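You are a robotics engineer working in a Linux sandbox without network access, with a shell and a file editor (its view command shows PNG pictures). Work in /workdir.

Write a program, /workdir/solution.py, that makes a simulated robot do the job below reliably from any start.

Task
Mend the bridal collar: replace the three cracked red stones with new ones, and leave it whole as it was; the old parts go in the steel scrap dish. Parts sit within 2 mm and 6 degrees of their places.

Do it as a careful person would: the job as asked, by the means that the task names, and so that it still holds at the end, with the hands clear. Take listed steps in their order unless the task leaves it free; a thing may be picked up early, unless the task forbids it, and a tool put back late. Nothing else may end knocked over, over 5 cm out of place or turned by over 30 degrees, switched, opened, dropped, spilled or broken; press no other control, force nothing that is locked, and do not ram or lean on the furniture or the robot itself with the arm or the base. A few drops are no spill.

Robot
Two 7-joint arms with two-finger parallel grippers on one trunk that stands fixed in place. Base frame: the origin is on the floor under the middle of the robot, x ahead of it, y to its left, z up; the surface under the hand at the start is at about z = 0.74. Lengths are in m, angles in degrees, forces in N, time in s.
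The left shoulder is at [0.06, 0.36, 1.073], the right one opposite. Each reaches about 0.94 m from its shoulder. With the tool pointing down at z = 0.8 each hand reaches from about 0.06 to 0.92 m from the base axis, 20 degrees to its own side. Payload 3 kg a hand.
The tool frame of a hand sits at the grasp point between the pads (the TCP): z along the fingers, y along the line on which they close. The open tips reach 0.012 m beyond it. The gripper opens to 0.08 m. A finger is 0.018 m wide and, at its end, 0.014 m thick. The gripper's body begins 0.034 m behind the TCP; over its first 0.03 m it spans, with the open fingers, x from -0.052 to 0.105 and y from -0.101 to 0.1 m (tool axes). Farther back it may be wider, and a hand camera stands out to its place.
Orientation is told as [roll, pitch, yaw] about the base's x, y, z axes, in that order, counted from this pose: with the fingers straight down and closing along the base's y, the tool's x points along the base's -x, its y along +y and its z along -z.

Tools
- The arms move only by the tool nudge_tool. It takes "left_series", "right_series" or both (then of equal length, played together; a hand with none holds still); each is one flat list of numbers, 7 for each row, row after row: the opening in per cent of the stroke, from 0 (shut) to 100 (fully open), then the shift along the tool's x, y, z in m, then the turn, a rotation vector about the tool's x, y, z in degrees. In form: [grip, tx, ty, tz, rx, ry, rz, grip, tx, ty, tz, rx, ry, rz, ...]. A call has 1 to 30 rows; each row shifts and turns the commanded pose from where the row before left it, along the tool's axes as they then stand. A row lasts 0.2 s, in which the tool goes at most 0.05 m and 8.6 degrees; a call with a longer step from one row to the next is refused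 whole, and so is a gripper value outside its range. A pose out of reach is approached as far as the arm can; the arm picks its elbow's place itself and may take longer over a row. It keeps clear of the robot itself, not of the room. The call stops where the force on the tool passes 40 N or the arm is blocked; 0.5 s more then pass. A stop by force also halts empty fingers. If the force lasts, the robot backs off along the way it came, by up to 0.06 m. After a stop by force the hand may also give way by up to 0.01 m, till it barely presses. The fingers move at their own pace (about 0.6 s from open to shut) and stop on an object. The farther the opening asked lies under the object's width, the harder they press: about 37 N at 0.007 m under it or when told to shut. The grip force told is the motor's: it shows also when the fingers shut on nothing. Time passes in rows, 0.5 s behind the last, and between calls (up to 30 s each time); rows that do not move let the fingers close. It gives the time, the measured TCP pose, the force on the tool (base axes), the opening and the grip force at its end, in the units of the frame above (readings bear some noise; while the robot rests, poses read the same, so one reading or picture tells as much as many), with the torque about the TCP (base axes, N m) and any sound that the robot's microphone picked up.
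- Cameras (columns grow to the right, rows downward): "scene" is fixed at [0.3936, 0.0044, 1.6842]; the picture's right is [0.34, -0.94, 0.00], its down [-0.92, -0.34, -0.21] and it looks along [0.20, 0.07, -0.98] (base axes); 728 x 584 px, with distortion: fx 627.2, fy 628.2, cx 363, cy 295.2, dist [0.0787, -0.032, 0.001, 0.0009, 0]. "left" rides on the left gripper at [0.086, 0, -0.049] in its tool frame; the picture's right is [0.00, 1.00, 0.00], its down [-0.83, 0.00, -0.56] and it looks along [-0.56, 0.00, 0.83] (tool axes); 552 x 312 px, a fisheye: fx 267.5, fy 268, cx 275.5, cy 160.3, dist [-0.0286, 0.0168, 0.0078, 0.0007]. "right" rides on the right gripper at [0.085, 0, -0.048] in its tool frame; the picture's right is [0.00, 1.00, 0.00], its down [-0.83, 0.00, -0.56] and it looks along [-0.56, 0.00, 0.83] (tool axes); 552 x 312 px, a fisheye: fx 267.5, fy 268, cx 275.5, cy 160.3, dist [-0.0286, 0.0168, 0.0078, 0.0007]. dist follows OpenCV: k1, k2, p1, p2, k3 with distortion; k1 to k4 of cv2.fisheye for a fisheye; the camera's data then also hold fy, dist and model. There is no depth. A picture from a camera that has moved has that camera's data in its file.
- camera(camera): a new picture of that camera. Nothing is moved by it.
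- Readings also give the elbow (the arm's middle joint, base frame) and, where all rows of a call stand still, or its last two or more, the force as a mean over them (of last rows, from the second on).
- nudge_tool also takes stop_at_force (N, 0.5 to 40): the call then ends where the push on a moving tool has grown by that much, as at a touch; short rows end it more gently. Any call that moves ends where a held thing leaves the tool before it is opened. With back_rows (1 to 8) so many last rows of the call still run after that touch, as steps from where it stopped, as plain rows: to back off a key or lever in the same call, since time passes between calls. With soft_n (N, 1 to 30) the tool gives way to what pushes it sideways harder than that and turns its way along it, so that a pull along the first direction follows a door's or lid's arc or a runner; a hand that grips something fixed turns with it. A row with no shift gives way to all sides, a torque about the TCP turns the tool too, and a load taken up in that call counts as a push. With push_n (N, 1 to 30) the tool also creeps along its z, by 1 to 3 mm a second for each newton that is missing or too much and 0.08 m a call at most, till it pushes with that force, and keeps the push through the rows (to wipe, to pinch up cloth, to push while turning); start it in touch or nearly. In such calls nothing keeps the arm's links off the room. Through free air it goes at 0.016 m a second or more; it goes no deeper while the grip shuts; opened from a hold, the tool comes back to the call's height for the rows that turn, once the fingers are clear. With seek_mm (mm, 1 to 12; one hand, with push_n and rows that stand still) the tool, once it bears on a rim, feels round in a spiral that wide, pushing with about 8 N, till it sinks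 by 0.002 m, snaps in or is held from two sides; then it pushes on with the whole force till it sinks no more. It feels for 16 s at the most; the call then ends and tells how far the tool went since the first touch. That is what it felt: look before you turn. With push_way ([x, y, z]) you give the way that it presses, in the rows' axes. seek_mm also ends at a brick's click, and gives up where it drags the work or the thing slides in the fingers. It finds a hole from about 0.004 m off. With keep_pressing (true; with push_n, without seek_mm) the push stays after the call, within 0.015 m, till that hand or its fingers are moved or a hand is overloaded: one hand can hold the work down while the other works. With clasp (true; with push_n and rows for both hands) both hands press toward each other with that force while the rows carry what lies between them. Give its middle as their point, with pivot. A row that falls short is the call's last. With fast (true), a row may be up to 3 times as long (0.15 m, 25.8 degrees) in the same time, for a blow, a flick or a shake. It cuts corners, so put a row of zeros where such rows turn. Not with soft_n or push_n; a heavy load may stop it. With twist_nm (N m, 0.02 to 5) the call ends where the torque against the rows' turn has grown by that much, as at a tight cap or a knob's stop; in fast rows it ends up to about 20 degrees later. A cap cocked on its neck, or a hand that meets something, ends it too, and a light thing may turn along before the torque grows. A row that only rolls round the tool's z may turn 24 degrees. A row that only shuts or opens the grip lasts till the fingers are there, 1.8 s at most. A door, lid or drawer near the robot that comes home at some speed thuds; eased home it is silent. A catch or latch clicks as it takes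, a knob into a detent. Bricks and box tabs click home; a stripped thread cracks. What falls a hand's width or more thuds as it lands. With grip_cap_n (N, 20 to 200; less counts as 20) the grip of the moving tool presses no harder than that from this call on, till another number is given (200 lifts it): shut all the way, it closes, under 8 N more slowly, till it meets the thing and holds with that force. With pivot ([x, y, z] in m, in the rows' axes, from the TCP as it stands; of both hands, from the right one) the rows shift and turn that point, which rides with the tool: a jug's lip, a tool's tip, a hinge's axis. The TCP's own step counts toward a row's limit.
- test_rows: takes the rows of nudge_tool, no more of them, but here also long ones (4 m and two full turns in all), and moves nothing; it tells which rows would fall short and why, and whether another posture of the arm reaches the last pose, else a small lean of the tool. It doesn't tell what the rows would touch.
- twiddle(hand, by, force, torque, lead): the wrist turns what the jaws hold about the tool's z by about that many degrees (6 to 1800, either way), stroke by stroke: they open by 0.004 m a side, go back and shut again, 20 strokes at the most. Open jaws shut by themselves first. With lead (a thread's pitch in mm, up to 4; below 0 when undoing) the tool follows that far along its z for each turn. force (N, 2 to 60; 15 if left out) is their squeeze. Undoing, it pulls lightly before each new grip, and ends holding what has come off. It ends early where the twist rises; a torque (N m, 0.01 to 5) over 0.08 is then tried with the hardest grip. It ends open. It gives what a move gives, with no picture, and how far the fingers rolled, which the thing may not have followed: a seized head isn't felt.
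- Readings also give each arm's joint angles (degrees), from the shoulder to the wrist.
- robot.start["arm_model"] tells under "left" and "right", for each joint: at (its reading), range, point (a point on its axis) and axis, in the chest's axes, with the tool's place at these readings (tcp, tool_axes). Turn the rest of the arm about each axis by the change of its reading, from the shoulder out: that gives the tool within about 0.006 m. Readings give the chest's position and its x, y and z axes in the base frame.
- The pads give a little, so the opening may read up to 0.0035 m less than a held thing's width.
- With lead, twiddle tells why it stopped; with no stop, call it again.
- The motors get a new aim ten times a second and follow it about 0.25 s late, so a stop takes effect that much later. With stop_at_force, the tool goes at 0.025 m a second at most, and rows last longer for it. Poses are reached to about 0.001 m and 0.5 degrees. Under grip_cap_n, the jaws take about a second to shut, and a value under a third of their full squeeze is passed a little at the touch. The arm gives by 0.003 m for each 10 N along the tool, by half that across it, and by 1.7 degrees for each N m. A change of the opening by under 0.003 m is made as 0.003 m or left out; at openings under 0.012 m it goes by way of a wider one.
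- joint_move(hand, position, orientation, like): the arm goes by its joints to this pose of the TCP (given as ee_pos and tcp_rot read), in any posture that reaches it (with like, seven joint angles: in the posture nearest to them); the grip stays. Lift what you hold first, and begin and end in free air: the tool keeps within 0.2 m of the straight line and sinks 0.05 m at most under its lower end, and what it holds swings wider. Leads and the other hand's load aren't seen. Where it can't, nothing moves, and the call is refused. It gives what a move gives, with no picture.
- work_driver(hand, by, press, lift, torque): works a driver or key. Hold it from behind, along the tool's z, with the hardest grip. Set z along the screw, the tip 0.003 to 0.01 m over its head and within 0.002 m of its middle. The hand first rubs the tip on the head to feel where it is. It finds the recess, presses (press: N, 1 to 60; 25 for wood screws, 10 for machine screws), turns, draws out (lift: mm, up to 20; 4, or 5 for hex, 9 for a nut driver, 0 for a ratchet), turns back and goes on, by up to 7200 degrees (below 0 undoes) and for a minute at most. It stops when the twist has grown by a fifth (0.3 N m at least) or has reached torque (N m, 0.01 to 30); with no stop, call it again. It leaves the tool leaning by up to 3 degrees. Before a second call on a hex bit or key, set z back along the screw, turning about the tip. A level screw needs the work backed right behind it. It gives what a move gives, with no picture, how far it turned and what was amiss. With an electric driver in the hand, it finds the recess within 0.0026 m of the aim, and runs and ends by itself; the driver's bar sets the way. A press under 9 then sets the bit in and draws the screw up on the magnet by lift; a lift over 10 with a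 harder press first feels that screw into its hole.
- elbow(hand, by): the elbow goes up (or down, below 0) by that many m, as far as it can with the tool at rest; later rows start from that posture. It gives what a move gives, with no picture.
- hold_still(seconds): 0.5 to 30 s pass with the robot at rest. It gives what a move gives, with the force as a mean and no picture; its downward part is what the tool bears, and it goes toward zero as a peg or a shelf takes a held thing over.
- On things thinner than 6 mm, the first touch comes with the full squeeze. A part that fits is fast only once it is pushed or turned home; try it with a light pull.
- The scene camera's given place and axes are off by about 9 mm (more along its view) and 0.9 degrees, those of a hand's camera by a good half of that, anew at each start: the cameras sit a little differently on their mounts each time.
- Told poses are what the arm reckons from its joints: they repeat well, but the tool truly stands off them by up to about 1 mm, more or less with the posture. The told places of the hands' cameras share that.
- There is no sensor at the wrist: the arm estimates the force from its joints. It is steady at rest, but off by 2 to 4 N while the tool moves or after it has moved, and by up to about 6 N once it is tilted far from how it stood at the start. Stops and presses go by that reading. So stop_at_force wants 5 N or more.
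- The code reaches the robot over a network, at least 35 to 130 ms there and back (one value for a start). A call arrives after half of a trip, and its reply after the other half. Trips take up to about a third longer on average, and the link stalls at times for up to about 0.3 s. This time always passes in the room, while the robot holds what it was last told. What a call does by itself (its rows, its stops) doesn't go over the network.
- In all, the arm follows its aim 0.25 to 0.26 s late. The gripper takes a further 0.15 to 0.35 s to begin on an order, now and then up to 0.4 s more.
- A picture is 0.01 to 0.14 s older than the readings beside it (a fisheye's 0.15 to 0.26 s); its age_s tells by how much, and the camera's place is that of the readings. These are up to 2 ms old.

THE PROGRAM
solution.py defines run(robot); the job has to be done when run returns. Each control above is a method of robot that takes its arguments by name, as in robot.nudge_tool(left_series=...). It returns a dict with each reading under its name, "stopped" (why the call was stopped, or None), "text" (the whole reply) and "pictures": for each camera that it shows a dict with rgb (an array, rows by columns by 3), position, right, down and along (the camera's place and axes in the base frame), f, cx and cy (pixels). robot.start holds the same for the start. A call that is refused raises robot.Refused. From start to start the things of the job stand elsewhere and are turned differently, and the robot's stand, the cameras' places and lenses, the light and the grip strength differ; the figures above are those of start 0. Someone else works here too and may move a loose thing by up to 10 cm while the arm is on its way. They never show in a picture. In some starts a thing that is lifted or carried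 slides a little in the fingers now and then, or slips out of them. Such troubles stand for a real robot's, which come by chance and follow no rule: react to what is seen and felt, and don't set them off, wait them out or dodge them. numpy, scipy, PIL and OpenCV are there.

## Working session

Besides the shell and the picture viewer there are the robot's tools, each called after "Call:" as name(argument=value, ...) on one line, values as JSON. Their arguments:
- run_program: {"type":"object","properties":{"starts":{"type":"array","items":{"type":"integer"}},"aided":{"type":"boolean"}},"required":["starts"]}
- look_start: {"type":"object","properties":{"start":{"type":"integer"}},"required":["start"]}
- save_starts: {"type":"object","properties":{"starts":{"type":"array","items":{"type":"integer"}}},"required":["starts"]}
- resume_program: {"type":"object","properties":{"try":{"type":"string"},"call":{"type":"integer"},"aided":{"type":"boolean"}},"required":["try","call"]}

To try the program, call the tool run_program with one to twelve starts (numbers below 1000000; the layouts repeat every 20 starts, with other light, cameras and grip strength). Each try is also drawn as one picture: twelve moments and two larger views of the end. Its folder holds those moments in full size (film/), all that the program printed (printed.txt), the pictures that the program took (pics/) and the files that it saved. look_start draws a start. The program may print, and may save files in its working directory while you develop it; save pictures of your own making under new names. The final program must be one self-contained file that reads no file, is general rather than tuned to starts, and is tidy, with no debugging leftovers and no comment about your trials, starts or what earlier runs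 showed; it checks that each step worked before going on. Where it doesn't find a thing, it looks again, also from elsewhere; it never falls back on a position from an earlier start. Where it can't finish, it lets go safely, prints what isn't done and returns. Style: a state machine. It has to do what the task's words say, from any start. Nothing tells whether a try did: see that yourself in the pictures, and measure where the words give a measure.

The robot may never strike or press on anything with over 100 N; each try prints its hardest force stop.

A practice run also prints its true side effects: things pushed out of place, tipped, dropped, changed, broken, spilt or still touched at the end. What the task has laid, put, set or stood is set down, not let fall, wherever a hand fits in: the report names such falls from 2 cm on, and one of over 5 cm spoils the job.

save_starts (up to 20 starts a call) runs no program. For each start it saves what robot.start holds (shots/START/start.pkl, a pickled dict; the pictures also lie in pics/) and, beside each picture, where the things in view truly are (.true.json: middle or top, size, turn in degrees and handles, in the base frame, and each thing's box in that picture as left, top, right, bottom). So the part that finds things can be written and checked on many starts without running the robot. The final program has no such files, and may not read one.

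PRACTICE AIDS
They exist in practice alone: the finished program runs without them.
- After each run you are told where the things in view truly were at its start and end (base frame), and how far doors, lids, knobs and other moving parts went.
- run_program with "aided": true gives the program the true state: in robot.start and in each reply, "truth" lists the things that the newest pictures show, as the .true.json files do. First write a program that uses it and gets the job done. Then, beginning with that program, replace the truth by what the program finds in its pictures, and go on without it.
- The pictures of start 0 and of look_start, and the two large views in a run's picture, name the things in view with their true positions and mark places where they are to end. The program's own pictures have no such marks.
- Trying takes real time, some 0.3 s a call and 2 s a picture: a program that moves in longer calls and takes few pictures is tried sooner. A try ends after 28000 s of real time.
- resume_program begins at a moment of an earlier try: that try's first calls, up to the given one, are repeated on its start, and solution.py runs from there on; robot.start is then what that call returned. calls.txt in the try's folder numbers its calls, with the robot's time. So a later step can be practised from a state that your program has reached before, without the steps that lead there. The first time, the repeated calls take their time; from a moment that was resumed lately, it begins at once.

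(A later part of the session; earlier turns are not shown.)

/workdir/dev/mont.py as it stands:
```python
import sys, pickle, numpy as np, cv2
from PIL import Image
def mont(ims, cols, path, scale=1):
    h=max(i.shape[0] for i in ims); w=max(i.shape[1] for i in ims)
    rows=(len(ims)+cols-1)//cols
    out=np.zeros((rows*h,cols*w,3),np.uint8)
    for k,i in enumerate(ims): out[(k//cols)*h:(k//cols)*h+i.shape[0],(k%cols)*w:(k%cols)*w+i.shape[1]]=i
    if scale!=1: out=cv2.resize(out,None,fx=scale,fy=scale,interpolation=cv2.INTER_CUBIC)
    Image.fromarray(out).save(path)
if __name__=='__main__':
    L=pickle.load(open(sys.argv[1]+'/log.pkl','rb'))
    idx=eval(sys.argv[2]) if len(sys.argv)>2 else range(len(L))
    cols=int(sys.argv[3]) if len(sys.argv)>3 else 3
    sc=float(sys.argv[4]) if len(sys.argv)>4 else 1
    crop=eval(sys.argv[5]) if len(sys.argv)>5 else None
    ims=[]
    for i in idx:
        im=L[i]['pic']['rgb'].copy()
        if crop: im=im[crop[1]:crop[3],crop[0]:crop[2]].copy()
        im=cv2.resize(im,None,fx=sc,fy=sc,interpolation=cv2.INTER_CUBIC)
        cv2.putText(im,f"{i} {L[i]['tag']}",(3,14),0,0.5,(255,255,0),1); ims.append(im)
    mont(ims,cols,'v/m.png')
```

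Call:
run_program(starts=[1,24,45,66,7,29,13,54,15,38], aided=true)

```text
start 1: the program ran to its end; ended at 116 s after 105 calls; force stops 0; side effects: none; picture: runs/011_start1/film.png
truly, at the start (base frame, m): bridal collar middle [0.706, 0.084, 0.752], turned -83.0 degrees; red stone middle [0.711, 0.173, 0.76], turned -83.0 degrees; white stone middle [0.679, 0.162, 0.76], turned -83.0 degrees; red stone middle [0.656, 0.432, 0.748], turned 177.0 degrees; green stone middle [0.64, 0.109, 0.76], turned -83.0 degrees; red stone middle [0.738, 0.331, 0.757], turned 90.0 degrees; green stone middle [0.648, 0.044, 0.76], turned -83.0 degrees; red stone middle [0.67, 0.018, 0.76], turned -83.0 degrees; white stone middle [0.699, 0.002, 0.76], turned -83.0 degrees; red stone middle [0.671, 0.378, 0.757], turned -103.0 degrees; cracked red stone middle [0.654, 0.139, 0.76], turned -83.0 degrees; cracked red stone middle [0.637, 0.075, 0.76], turned -83.0 degrees; cracked red stone middle [0.733, -0.001, 0.76], turned -83.0 degrees; dish top [0.64, -0.118, 0.753], turned -91.0 degrees; steel scrap dish middle [0.64, -0.118, 0.758], turned -91.0 degrees; pink stone middle [0.631, 0.292, 0.765], turned 89.0 degrees
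truly, at the end (base frame, m): bridal collar middle [0.704, 0.125, 0.752], turned -84.0 degrees; red stone middle [0.711, 0.214, 0.76], turned -84.0 degrees; white stone middle [0.679, 0.203, 0.76], turned -84.0 degrees; red stone middle [0.656, 0.432, 0.748], turned 177.0 degrees; green stone middle [0.638, 0.151, 0.76], turned -84.0 degrees; red stone middle [0.767, 0.243, 0.757], turned 91.0 degrees; green stone middle [0.645, 0.086, 0.76], turned -84.0 degrees; red stone middle [0.666, 0.06, 0.76], turned -84.0 degrees; white stone middle [0.695, 0.043, 0.76], turned -84.0 degrees; red stone middle [0.671, 0.378, 0.757], turned -103.0 degrees; cracked red stone middle [0.687, 0.116, 0.757], turned -83.0 degrees; cracked red stone middle [0.635, 0.118, 0.76], turned -84.0 degrees; cracked red stone middle [0.729, 0.039, 0.76], turned -84.0 degrees; dish top [0.64, -0.118, 0.753], turned -91.0 degrees; pink stone middle [0.631, 0.292, 0.765], turned 89.0 degrees; stone holder middle [0.651, 0.292, 0.755], turned -91.0 degrees

start 24: the program ran to its end; ended at 122 s after 107 calls; force stops 0; side effects: none; picture: runs/011_start24/film.png
truly, at the start (base frame, m): bridal collar middle [0.657, 0.064, 0.752], turned -100.0 degrees; red stone middle [0.688, 0.148, 0.76], turned -100.0 degrees; white stone middle [0.654, 0.146, 0.76], turned -100.0 degrees; red stone middle [0.684, 0.342, 0.757], turned 119.0 degrees; green stone middle [0.601, 0.107, 0.76], turned -100.0 degrees; red stone middle [0.595, 0.384, 0.749], turned 34.0 degrees; green stone middle [0.59, 0.042, 0.76], turned -100.0 degrees; red stone middle [0.603, 0.011, 0.76], turned -100.0 degrees; white stone middle [0.627, -0.012, 0.76], turned -100.0 degrees; red stone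 middle [0.44, 0.194, 0.748], turned 135.0 degrees; cracked red stone middle [0.624, 0.132, 0.76], turned -100.0 degrees; cracked red stone middle [0.589, 0.076, 0.76], turned -100.0 degrees; cracked red stone middle [0.658, -0.025, 0.76], turned -100.0 degrees; dish top [0.6, -0.148, 0.753], turned -88.0 degrees; pink stone middle [0.569, 0.262, 0.765], turned 92.0 degrees; purple stone middle [0.609, 0.245, 0.765], turned 92.0 degrees
truly, at the end (base frame, m): bridal collar middle [0.657, 0.064, 0.752], turned -100.0 degrees; red stone middle [0.688, 0.148, 0.76], turned -100.0 degrees; white stone middle [0.654, 0.147, 0.76], turned -100.0 degrees; red stone middle [0.684, 0.342, 0.757], turned 119.0 degrees; green stone middle [0.601, 0.108, 0.76], turned -100.0 degrees; red stone middle [0.595, 0.384, 0.749], turned 33.0 degrees; green stone middle [0.59, 0.043, 0.76], turned -100.0 degrees; red stone middle [0.603, 0.012, 0.76], turned -100.0 degrees; white stone middle [0.627, -0.012, 0.76], turned -100.0 degrees; red stone middle [0.44, 0.194, 0.748], turned 135.0 degrees; cracked red stone middle [0.648, 0.099, 0.757], turned -101.0 degrees; cracked red stone middle [0.589, 0.076, 0.76], turned -100.0 degrees; cracked red stone middle [0.667, 0.013, 0.757], turned -100.0 degrees; dish top [0.6, -0.148, 0.753], turned -88.0 degrees; pink stone middle [0.569, 0.262, 0.765], turned 92.0 degrees; stone holder middle [0.589, 0.262, 0.755], turned -88.0 degrees

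start 45: the program ran to its end; ended at 120 s after 111 calls; force stops 0; side effects: none; picture: runs/011_start45/film.png
truly, at the start (base frame, m): bridal collar middle [0.61, 0.105, 0.752], turned -93.0 degrees; red stone middle [0.632, 0.192, 0.76], turned -93.0 degrees; white stone middle [0.599, 0.187, 0.76], turned -93.0 degrees; red stone middle [0.545, 0.419, 0.757], turned 91.0 degrees; green stone middle [0.55, 0.142, 0.76], turned -93.0 degrees; red stone middle [0.617, 0.374, 0.757], turned -29.0 degrees; green stone middle [0.546, 0.076, 0.76], turned -93.0 degrees; red stone middle [0.563, 0.047, 0.76], turned -93.0 degrees; white stone middle [0.589, 0.026, 0.76], turned -93.0 degrees; red stone middle [0.498, 0.286, 0.749], turned 73.0 degrees; cracked red stone middle [0.57, 0.169, 0.76], turned -93.0 degrees; cracked red stone middle [0.542, 0.11, 0.76], turned -93.0 degrees; cracked red stone middle [0.621, 0.017, 0.76], turned -93.0 degrees; dish top [0.595, -0.105, 0.753], turned -90.0 degrees; steel scrap dish middle [0.595, -0.105, 0.758], turned -90.0 degrees; pink stone middle [0.575, 0.305, 0.765], turned 90.0 degrees
truly, at the end (base frame, m): bridal collar middle [0.611, 0.106, 0.752], turned -94.0 degrees; red stone middle [0.632, 0.193, 0.76], turned -94.0 degrees; white stone middle [0.599, 0.187, 0.76], turned -94.0 degrees; red stone middle [0.545, 0.419, 0.757], turned 91.0 degrees; green stone middle [0.551, 0.143, 0.76], turned -94.0 degrees; red stone middle [0.617, 0.374, 0.757], turned -29.0 degrees; green stone middle [0.547, 0.077, 0.76], turned -94.0 degrees; red stone middle [0.563, 0.048, 0.76], turned -94.0 degrees; white stone middle [0.589, 0.027, 0.76], turned -94.0 degrees; red stone middle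 [0.498, 0.286, 0.749], turned 73.0 degrees; cracked red stone middle [0.598, 0.139, 0.757], turned -94.0 degrees; cracked red stone middle [0.542, 0.11, 0.76], turned -94.0 degrees; cracked red stone middle [0.626, 0.057, 0.757], turned -96.0 degrees; dish top [0.595, -0.105, 0.753], turned -90.0 degrees; pink stone middle [0.575, 0.305, 0.765], turned 90.0 degrees; stone holder middle [0.595, 0.305, 0.755], turned -90.0 degrees

start 66: the program ran to its end; ended at 114 s after 104 calls; force stops 0; side effects: none; picture: runs/011_start66/film.png
truly, at the start (base frame, m): bridal collar middle [0.609, 0.06, 0.752], turned -95.0 degrees; red stone middle [0.632, 0.147, 0.76], turned -95.0 degrees; white stone middle [0.599, 0.142, 0.76], turned -95.0 degrees; red stone middle [0.53, 0.206, 0.757], turned 85.0 degrees; green stone middle [0.55, 0.099, 0.76], turned -95.0 degrees; red stone middle [0.475, 0.035, 0.748], turned 53.0 degrees; green stone middle [0.544, 0.033, 0.76], turned -95.0 degrees; red stone middle [0.56, 0.004, 0.76], turned -95.0 degrees; white stone middle [0.586, -0.018, 0.76], turned -95.0 degrees; red stone middle [0.495, 0.308, 0.748], turned 154.0 degrees; cracked red stone middle [0.57, 0.125, 0.76], turned -95.0 degrees; cracked red stone middle [0.54, 0.067, 0.76], turned -95.0 degrees; cracked red stone middle [0.618, -0.028, 0.76], turned -95.0 degrees; dish top [0.595, -0.155, 0.753], turned -90.0 degrees; pink stone middle [0.575, 0.255, 0.765], turned 90.0 degrees; stone holder middle [0.595, 0.255, 0.755], turned -90.0 degrees
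truly, at the end (base frame, m): bridal collar middle [0.609, 0.061, 0.752], turned -95.0 degrees; red stone middle [0.633, 0.147, 0.76], turned -95.0 degrees; white stone middle [0.599, 0.143, 0.76], turned -95.0 degrees; red stone middle [0.53, 0.206, 0.757], turned 85.0 degrees; green stone middle [0.55, 0.099, 0.76], turned -95.0 degrees; red stone middle [0.475, 0.035, 0.748], turned 53.0 degrees; green stone middle [0.544, 0.033, 0.76], turned -95.0 degrees; red stone middle [0.56, 0.004, 0.76], turned -95.0 degrees; white stone middle [0.586, -0.018, 0.76], turned -95.0 degrees; red stone middle [0.495, 0.308, 0.748], turned 154.0 degrees; cracked red stone middle [0.597, 0.095, 0.757], turned -95.0 degrees; cracked red stone middle [0.541, 0.067, 0.76], turned -95.0 degrees; cracked red stone middle [0.623, 0.012, 0.757], turned -95.0 degrees; dish top [0.595, -0.155, 0.753], turned -90.0 degrees; pink stone middle [0.575, 0.255, 0.765], turned 90.0 degrees; stone holder middle [0.595, 0.255, 0.755], turned -90.0 degrees

start 7: the program ran to its end; ended at 116 s after 108 calls; force stops 0; side effects: none; picture: runs/011_start7/film.png
truly, at the start (base frame, m): bridal collar middle [0.667, 0.022, 0.752], turned -87.0 degrees; red stone middle [0.678, 0.111, 0.76], turned -87.0 degrees; white stone middle [0.646, 0.102, 0.76], turned -87.0 degrees; red stone middle [0.494, 0.13, 0.748], turned -148.0 degrees; green stone middle [0.603, 0.052, 0.76], turned -87.0 degrees; red stone middle [0.588, 0.286, 0.757], turned -16.0 degrees; green stone middle [0.606, -0.014, 0.76], turned -87.0 degrees; red stone middle [0.626, -0.041, 0.76], turned -87.0 degrees; white stone middle [0.655, -0.059, 0.76], turned -87.0 degrees; red stone middle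 [0.525, 0.059, 0.748], turned 98.0 degrees; cracked red stone middle [0.619, 0.081, 0.76], turned -87.0 degrees; cracked red stone middle [0.598, 0.019, 0.76], turned -87.0 degrees; cracked red stone middle [0.688, -0.064, 0.76], turned -87.0 degrees; dish top [0.645, -0.155, 0.753], turned -90.0 degrees; steel scrap dish middle [0.645, -0.155, 0.758], turned -90.0 degrees; pink stone middle [0.625, 0.255, 0.765], turned 90.0 degrees
truly, at the end (base frame, m): bridal collar middle [0.666, 0.023, 0.752], turned -86.0 degrees; red stone middle [0.677, 0.112, 0.76], turned -86.0 degrees; white stone middle [0.645, 0.103, 0.76], turned -86.0 degrees; red stone middle [0.494, 0.13, 0.748], turned -148.0 degrees; green stone middle [0.602, 0.052, 0.76], turned -86.0 degrees; red stone middle [0.588, 0.286, 0.757], turned -16.0 degrees; green stone middle [0.606, -0.013, 0.76], turned -86.0 degrees; red stone middle [0.626, -0.04, 0.76], turned -86.0 degrees; white stone middle [0.655, -0.058, 0.76], turned -86.0 degrees; red stone middle [0.525, 0.059, 0.748], turned 98.0 degrees; cracked red stone middle [0.649, 0.055, 0.757], turned -87.0 degrees; cracked red stone middle [0.598, 0.019, 0.76], turned -86.0 degrees; cracked red stone middle [0.688, -0.024, 0.757], turned -86.0 degrees; dish top [0.645, -0.155, 0.753], turned -90.0 degrees; pink stone middle [0.625, 0.255, 0.765], turned 90.0 degrees; stone holder middle [0.645, 0.255, 0.755], turned -90.0 degrees

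start 29: the program ran to its end; ended at 119 s after 106 calls; force stops 0; side effects: none; picture: runs/011_start29/film.png
truly, at the start (base frame, m): bridal collar middle [0.614, 0.033, 0.752], turned -82.0 degrees; red stone middle [0.618, 0.123, 0.76], turned -82.0 degrees; white stone middle [0.587, 0.111, 0.76], turned -82.0 degrees; red stone middle [0.64, 0.352, 0.757], turned -45.0 degrees; green stone middle [0.548, 0.058, 0.76], turned -82.0 degrees; red stone middle [0.582, 0.342, 0.757], turned 167.0 degrees; green stone middle [0.557, -0.008, 0.76], turned -82.0 degrees; red stone middle [0.579, -0.033, 0.76], turned -82.0 degrees; white stone middle [0.609, -0.048, 0.76], turned -82.0 degrees; red stone middle [0.491, 0.07, 0.748], turned 48.0 degrees; cracked red stone middle [0.562, 0.088, 0.76], turned -82.0 degrees; cracked red stone middle [0.546, 0.024, 0.76], turned -82.0 degrees; cracked red stone middle [0.642, -0.051, 0.76], turned -82.0 degrees; dish top [0.593, -0.155, 0.753], turned -90.0 degrees; purple stone middle [0.614, 0.237, 0.765], turned 90.0 degrees; pink stone middle [0.574, 0.255, 0.765], turned 90.0 degrees
truly, at the end (base frame, m): bridal collar middle [0.614, 0.034, 0.752], turned -82.0 degrees; red stone middle [0.618, 0.124, 0.76], turned -82.0 degrees; white stone middle [0.586, 0.112, 0.76], turned -82.0 degrees; red stone middle [0.64, 0.352, 0.757], turned -45.0 degrees; green stone middle [0.548, 0.058, 0.76], turned -82.0 degrees; red stone middle [0.582, 0.342, 0.757], turned 167.0 degrees; green stone middle [0.557, -0.007, 0.76], turned -82.0 degrees; red stone middle [0.579, -0.032, 0.76], turned -82.0 degrees; white stone middle [0.609, -0.048, 0.76], turned -82.0 degrees; red stone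 middle [0.491, 0.07, 0.748], turned 48.0 degrees; cracked red stone middle [0.595, 0.064, 0.757], turned -82.0 degrees; cracked red stone middle [0.546, 0.025, 0.76], turned -82.0 degrees; cracked red stone middle [0.639, -0.011, 0.757], turned -82.0 degrees; dish top [0.593, -0.155, 0.753], turned -90.0 degrees; pink stone middle [0.574, 0.255, 0.765], turned 90.0 degrees; stone holder middle [0.594, 0.255, 0.755], turned -90.0 degrees

start 13: the program ran to its end; ended at 119 s after 109 calls; force stops 0; side effects: none; picture: runs/011_start13/film.png
truly, at the start (base frame, m): bridal collar middle [0.652, 0.012, 0.752], turned -93.0 degrees; red stone middle [0.674, 0.099, 0.76], turned -93.0 degrees; white stone middle [0.641, 0.094, 0.76], turned -93.0 degrees; red stone middle [0.542, 0.189, 0.757], turned -174.0 degrees; green stone middle [0.592, 0.049, 0.76], turned -93.0 degrees; red stone middle [0.636, 0.274, 0.757], turned 80.0 degrees; green stone middle [0.588, -0.017, 0.76], turned -93.0 degrees; red stone middle [0.605, -0.046, 0.76], turned -93.0 degrees; white stone middle [0.631, -0.067, 0.76], turned -93.0 degrees; red stone middle [0.519, 0.23, 0.757], turned -36.0 degrees; cracked red stone middle [0.612, 0.076, 0.76], turned -93.0 degrees; cracked red stone middle [0.584, 0.017, 0.76], turned -93.0 degrees; cracked red stone middle [0.663, -0.076, 0.76], turned -93.0 degrees; dish top [0.595, -0.205, 0.753], turned -90.0 degrees; pink stone middle [0.575, 0.205, 0.765], turned 90.0 degrees; purple stone middle [0.615, 0.187, 0.765], turned 90.0 degrees
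truly, at the end (base frame, m): bridal collar middle [0.653, 0.012, 0.752], turned -93.0 degrees; red stone middle [0.674, 0.099, 0.76], turned -93.0 degrees; white stone middle [0.641, 0.094, 0.76], turned -93.0 degrees; red stone middle [0.542, 0.189, 0.757], turned -174.0 degrees; green stone middle [0.592, 0.049, 0.76], turned -93.0 degrees; red stone middle [0.636, 0.274, 0.757], turned 80.0 degrees; green stone middle [0.589, -0.017, 0.76], turned -93.0 degrees; red stone middle [0.606, -0.046, 0.76], turned -93.0 degrees; white stone middle [0.632, -0.067, 0.76], turned -93.0 degrees; red stone middle [0.519, 0.23, 0.757], turned -36.0 degrees; cracked red stone middle [0.639, 0.046, 0.757], turned -93.0 degrees; cracked red stone middle [0.584, 0.016, 0.76], turned -93.0 degrees; cracked red stone middle [0.669, -0.036, 0.757], turned -93.0 degrees; dish top [0.595, -0.205, 0.753], turned -90.0 degrees; pink stone middle [0.575, 0.205, 0.765], turned 90.0 degrees; stone holder middle [0.595, 0.205, 0.755], turned -90.0 degrees

start 54: the program ran to its end; ended at 124 s after 111 calls; force stops 0; side effects: none; picture: runs/011_start54/film.png
truly, at the start (base frame, m): bridal collar middle [0.756, 0.043, 0.752], turned -87.0 degrees; red stone middle [0.768, 0.132, 0.76], turned -87.0 degrees; white stone middle [0.736, 0.123, 0.76], turned -87.0 degrees; red stone middle [0.598, 0.341, 0.749], turned 117.0 degrees; green stone middle [0.692, 0.073, 0.76], turned -87.0 degrees; red stone middle [0.636, 0.35, 0.757], turned -13.0 degrees; green stone middle [0.696, 0.007, 0.76], turned -87.0 degrees; red stone middle [0.716, -0.02, 0.76], turned -87.0 degrees; white stone middle [0.744, -0.038, 0.76], turned -87.0 degrees; red stone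 middle [0.744, 0.333, 0.757], turned 42.0 degrees; cracked red stone middle [0.709, 0.102, 0.76], turned -87.0 degrees; cracked red stone middle [0.688, 0.04, 0.76], turned -87.0 degrees; cracked red stone middle [0.777, -0.044, 0.76], turned -87.0 degrees; dish top [0.695, -0.155, 0.753], turned -90.0 degrees; steel scrap dish middle [0.695, -0.155, 0.758], turned -90.0 degrees; pink stone middle [0.675, 0.255, 0.765], turned 90.0 degrees
truly, at the end (base frame, m): bridal collar middle [0.765, 0.04, 0.752], turned -78.0 degrees; red stone middle [0.762, 0.129, 0.76], turned -78.0 degrees; white stone middle [0.732, 0.115, 0.76], turned -78.0 degrees; red stone middle [0.598, 0.341, 0.749], turned 117.0 degrees; green stone middle [0.697, 0.059, 0.76], turned -78.0 degrees; red stone middle [0.636, 0.35, 0.757], turned -13.0 degrees; green stone middle [0.712, -0.006, 0.76], turned -78.0 degrees; red stone middle [0.736, -0.029, 0.76], turned -78.0 degrees; white stone middle [0.767, -0.042, 0.76], turned -77.0 degrees; red stone middle [0.744, 0.333, 0.757], turned 42.0 degrees; cracked red stone middle [0.735, 0.071, 0.757], turned -79.0 degrees; cracked red stone middle [0.698, 0.025, 0.76], turned -78.0 degrees; cracked red stone middle [0.8, -0.042, 0.76], turned -78.0 degrees; dish top [0.695, -0.155, 0.753], turned -90.0 degrees; pink stone middle [0.675, 0.255, 0.765], turned 90.0 degrees; stone holder middle [0.695, 0.255, 0.755], turned -90.0 degrees

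start 15: the program ran to its end; ended at 114 s after 104 calls; force stops 0; side effects: none; picture: runs/011_start15/film.png
truly, at the start (base frame, m): bridal collar middle [0.661, 0.035, 0.752], turned -77.0 degrees; red stone middle [0.658, 0.125, 0.76], turned -77.0 degrees; white stone middle [0.627, 0.11, 0.76], turned -77.0 degrees; red stone middle [0.671, 0.311, 0.757], turned -103.0 degrees; green stone middle [0.593, 0.054, 0.76], turned -77.0 degrees; red stone middle [0.477, 0.29, 0.748], turned 139.0 degrees; green stone middle [0.608, -0.01, 0.76], turned -77.0 degrees; red stone middle [0.632, -0.034, 0.76], turned -77.0 degrees; white stone middle [0.663, -0.046, 0.76], turned -77.0 degrees; red stone middle [0.576, 0.377, 0.749], turned 29.0 degrees; cracked red stone middle [0.605, 0.086, 0.76], turned -77.0 degrees; cracked red stone middle [0.594, 0.02, 0.76], turned -77.0 degrees; cracked red stone middle [0.696, -0.047, 0.76], turned -77.0 degrees; dish top [0.595, -0.155, 0.753], turned -90.0 degrees; purple stone middle [0.615, 0.237, 0.765], turned 90.0 degrees; pink stone middle [0.575, 0.255, 0.765], turned 90.0 degrees
truly, at the end (base frame, m): bridal collar middle [0.661, 0.034, 0.752], turned -77.0 degrees; red stone middle [0.657, 0.124, 0.76], turned -77.0 degrees; white stone middle [0.627, 0.11, 0.76], turned -77.0 degrees; red stone middle [0.671, 0.311, 0.757], turned -103.0 degrees; green stone middle [0.593, 0.053, 0.76], turned -77.0 degrees; red stone middle [0.477, 0.29, 0.748], turned 139.0 degrees; green stone middle [0.607, -0.011, 0.76], turned -77.0 degrees; red stone middle [0.631, -0.035, 0.76], turned -77.0 degrees; white stone middle [0.662, -0.047, 0.76], turned -77.0 degrees; red stone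 middle [0.576, 0.377, 0.749], turned 29.0 degrees; cracked red stone middle [0.638, 0.064, 0.757], turned -77.0 degrees; cracked red stone middle [0.594, 0.02, 0.76], turned -77.0 degrees; cracked red stone middle [0.69, -0.008, 0.757], turned -77.0 degrees; dish top [0.595, -0.155, 0.753], turned -90.0 degrees; pink stone middle [0.575, 0.255, 0.765], turned 90.0 degrees; stone holder middle [0.595, 0.255, 0.755], turned -90.0 degrees

start 38: the program ran to its end; ended at 116 s after 105 calls; force stops 0; side effects: none; picture: runs/011_start38/film.png
truly, at the start (base frame, m): bridal collar middle [0.625, 0.046, 0.752], turned -95.0 degrees; red stone middle [0.648, 0.132, 0.76], turned -95.0 degrees; white stone middle [0.615, 0.127, 0.76], turned -95.0 degrees; red stone middle [0.443, 0.025, 0.748], turned 172.0 degrees; green stone middle [0.565, 0.084, 0.76], turned -95.0 degrees; red stone middle [0.498, 0.079, 0.749], turned 169.0 degrees; green stone middle [0.56, 0.018, 0.76], turned -95.0 degrees; red stone middle [0.576, -0.011, 0.76], turned -95.0 degrees; white stone middle [0.602, -0.033, 0.76], turned -95.0 degrees; red stone middle [0.546, 0.384, 0.748], turned -63.0 degrees; cracked red stone middle [0.586, 0.11, 0.76], turned -95.0 degrees; cracked red stone middle [0.556, 0.052, 0.76], turned -95.0 degrees; cracked red stone middle [0.634, -0.043, 0.76], turned -95.0 degrees; dish top [0.595, -0.155, 0.753], turned -90.0 degrees; pink stone middle [0.575, 0.255, 0.765], turned 90.0 degrees; purple stone middle [0.615, 0.237, 0.765], turned 90.0 degrees
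truly, at the end (base frame, m): bridal collar middle [0.625, 0.046, 0.752], turned -95.0 degrees; red stone middle [0.648, 0.132, 0.76], turned -95.0 degrees; white stone middle [0.615, 0.127, 0.76], turned -95.0 degrees; red stone middle [0.443, 0.025, 0.748], turned 172.0 degrees; green stone middle [0.566, 0.084, 0.76], turned -95.0 degrees; red stone middle [0.498, 0.079, 0.749], turned 169.0 degrees; green stone middle [0.56, 0.018, 0.76], turned -95.0 degrees; red stone middle [0.576, -0.012, 0.76], turned -95.0 degrees; white stone middle [0.602, -0.033, 0.76], turned -95.0 degrees; red stone middle [0.546, 0.384, 0.748], turned -63.0 degrees; cracked red stone middle [0.613, 0.08, 0.757], turned -95.0 degrees; cracked red stone middle [0.557, 0.051, 0.76], turned -95.0 degrees; cracked red stone middle [0.639, -0.004, 0.757], turned -94.0 degrees; dish top [0.595, -0.155, 0.753], turned -90.0 degrees; pink stone middle [0.575, 0.255, 0.765], turned 90.0 degrees; stone holder middle [0.595, 0.255, 0.755], turned -90.0 degrees
```

```bash
cd /workdir; for s in 1 54; do echo == $s; cut -c1-150 runs/011_start$s/out.txt; done; grep -h angle runs/011_*/out.txt | tr '\n' ' '; python3 - <<'EOF'
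import pickle
for s in (1,54):
    L=pickle.load(open(f'/workdir/runs/011_start{s}/log.pkl','rb')); prev=None
    for i,r in enumerate(L):
        c=[tuple(t['centre'])+(t['yaw'],) for t in r['truth'] if t['name']=='bridal collar']
        st=[tuple(t['centre']) for t in r['truth'] if t['name']=='red stone' and t['foot_top_z']!=[0.751,0.768] and t['centre'][0]>0.73]
        if (c,st)!=prev and c: print(s,i,r['tag'],r['time_s'],r['cam'],r[r['cam']+'_ee_pos'] if r['cam']!='scene' else '',c,st)
        if c: prev=(c,st)
EOF
```

```text
== 1
 l 58.3 [0.6536, 0.139, 0.7802] [0.0, 0.0, -125.9] F [-0.3, 0.4, 1.8] gap 0.0 24.7 stopped in row 8 (left hand): the force on the tool changed by as m
 l 63.5 [0.6539, 0.1384, 0.7689] [-1.8, -0.1, -126.3] F [-2.8, 3.3, 1.0] gap 0.0168 31.6  pop
angle 2
short right [0.63938324 0.08647614 0.84533424] 0.0 [-20.91334975   3.5541247 ] 0.0043
 r 100.5 [0.7331, -0.0002, 0.7802] [0.3, -0.1, 4.5] F [-1.2, 0.3, 1.3] gap 0.0 22.7 stopped in row 9 (right hand): the force on the tool changed by as
 r 104.7 [0.7337, -0.0018, 0.7675] [-0.3, 0.2, 4.5] F [-0.8, 0.1, -1.1] gap 0.0168 32.0  pop
angle 0
 r 105.9 [0.733, -0.001, 0.7727] [-0.7, 0.1, 4.5] F [-0.1, -0.9, -4.2] gap 0.0166 32.4  snap
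== 54
 l 58.9 [0.7078, 0.1023, 0.7805] [0.0, 0.2, -130.8] F [-1.4, 1.8, -1.2] gap 0.0 20.7 stopped in row 10 (left hand): the force on the tool changed by a
 l 63.6 [0.7098, 0.1022, 0.7674] [0.0, -0.3, -130.9] F [0.1, 1.3, -0.5] gap 0.0172 26.9  pop
angle 0
 r 101.0 [0.7756, -0.042, 0.7801] [-0.1, 0.3, 0.5] F [-0.5, 0.6, 1.3] gap 0.0 21.0 stopped in row 7 (right hand): the force on the tool changed by as 
angle 14
short right [ 0.42 -0.4   1.05] 0.0 [-0. -0.] 0.0192
angle 2 angle 0 angle 8 angle 6 angle 2 angle 2 angle 8 angle 2 angle 6 angle 2 angle 6 angle 0 angle 6 angle 8 angle 0 angle 14 angle 2 angle 2 angle 6 angle 2 1 0 survey 1.5 left [0.5984, 0.2196, 1.0131] [(0.706, 0.084, 0.752, -83.0)] [(0.738, 0.331, 0.757)]
1 9 stone0 24.7 left [0.7775, 0.4004, 0.8018] [(0.706, 0.084, 0.752, -83.0)] [(0.767, 0.243, 0.757)]
1 42 held 106.9 right [0.7333, -0.0012, 0.7975] [(0.707, 0.084, 0.779, -83.0)] [(0.767, 0.243, 0.757)]
1 43 held2 107.9 right [0.7307, 0.0388, 0.7972] [(0.705, 0.124, 0.778, -84.0)] [(0.767, 0.243, 0.757)]
1 44 put 111.8 right [0.7299, 0.0387, 0.8073] [(0.704, 0.125, 0.752, -84.0)] [(0.767, 0.243, 0.757)]
54 0 survey 1.6 left [0.5986, 0.2209, 1.0131] [(0.756, 0.043, 0.752, -87.0)] [(0.744, 0.333, 0.757)]
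54 25 grip 63.6 left [0.7098, 0.1022, 0.7674] [(0.761, 0.046, 0.752, -78.0)] [(0.744, 0.333, 0.757)]
54 26 held 65.8 left [0.7092, 0.1025, 0.798] [(0.763, 0.049, 0.752, -76.0)] [(0.744, 0.333, 0.757)]
54 41 grip 105.6 right [0.7788, -0.0409, 0.7803] [(0.765, 0.044, 0.752, -76.0)] [(0.744, 0.333, 0.757)]
54 42 held 113.9 right [0.7757, -0.0458, 0.7971] [(0.765, 0.041, 0.752, -77.0)] [(0.744, 0.333, 0.757)]
54 44 put 119.1 right [0.7756, -0.0061, 0.8085] [(0.765, 0.04, 0.752, -78.0)] [(0.744, 0.333, 0.757)]
54 45 end 123.8 scene  [(0.765, 0.04, 0.752, -78.0)] []
```

```bash
cd /workdir; python3 dev/mont.py runs/011_start54 "[22,23,24,25,26,27]" 3 1; python3 - <<'EOF'
import pickle
L=pickle.load(open(f'/workdir/runs/011_start54/log.pkl','rb'))
for i in range(21,28):
    r=L[i]; print(i,r['tag'],r['left_ee_pos'],r['left_tcp_rot'],r['left_finger_gap'],r['left_joint angles'],[(t['centre'],t['yaw'],t['tilt']) for t in r['truth'] if t['name'] in('cracked red stone',)][:1])
EOF
```

```text
21 shut [0.708, 0.1024, 0.8178] [0.0, 0.2, -130.9] 0.0 [-3.3, 49.9, 30.4, 89.5, -31.0, 49.2, -92.1] [([0.709, 0.102, 0.76], -87.0, 0)]
22 over [0.7079, 0.1025, 0.7861] [0.0, 0.2, -130.8] 0.0 [-2.2, 53.2, 28.8, 88.3, -32.2, 46.9, -91.4] [([0.709, 0.102, 0.76], -87.0, 0)]
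23 touch [0.7078, 0.1023, 0.7805] [0.0, 0.2, -130.8] 0.0 [-2.0, 53.8, 28.6, 88.1, -32.4, 46.5, -91.4] [([0.709, 0.102, 0.76], -87.0, 0)]
24 pre [0.7095, 0.1025, 0.7884] [0.0, -0.3, -130.8] 0.029 [-2.4, 53.3, 29.2, 87.8, -31.6, 47.4, -92.1] [([0.709, 0.102, 0.76], -87.0, 0)]
25 grip [0.7098, 0.1022, 0.7674] [0.0, -0.3, -130.9] 0.0172 [-1.6, 55.6, 28.2, 86.8, -32.4, 46.0, -91.9] [([0.705, 0.097, 0.76], -80.0, 0)]
26 held [0.7092, 0.1025, 0.798] [0.0, -0.3, -130.4] 0.0169 [-2.6, 52.2, 29.4, 88.3, -31.0, 48.0, -91.9] [([0.704, 0.097, 0.79], -79.0, 0)]
27 held2 [0.7393, 0.076, 0.798] [0.0, -0.3, -130.5] 0.0169 [1.9, 58.5, 28.8, 75.6, -30.4, 53.5, -93.2] [([0.735, 0.071, 0.79], -79.0, 0)]
```

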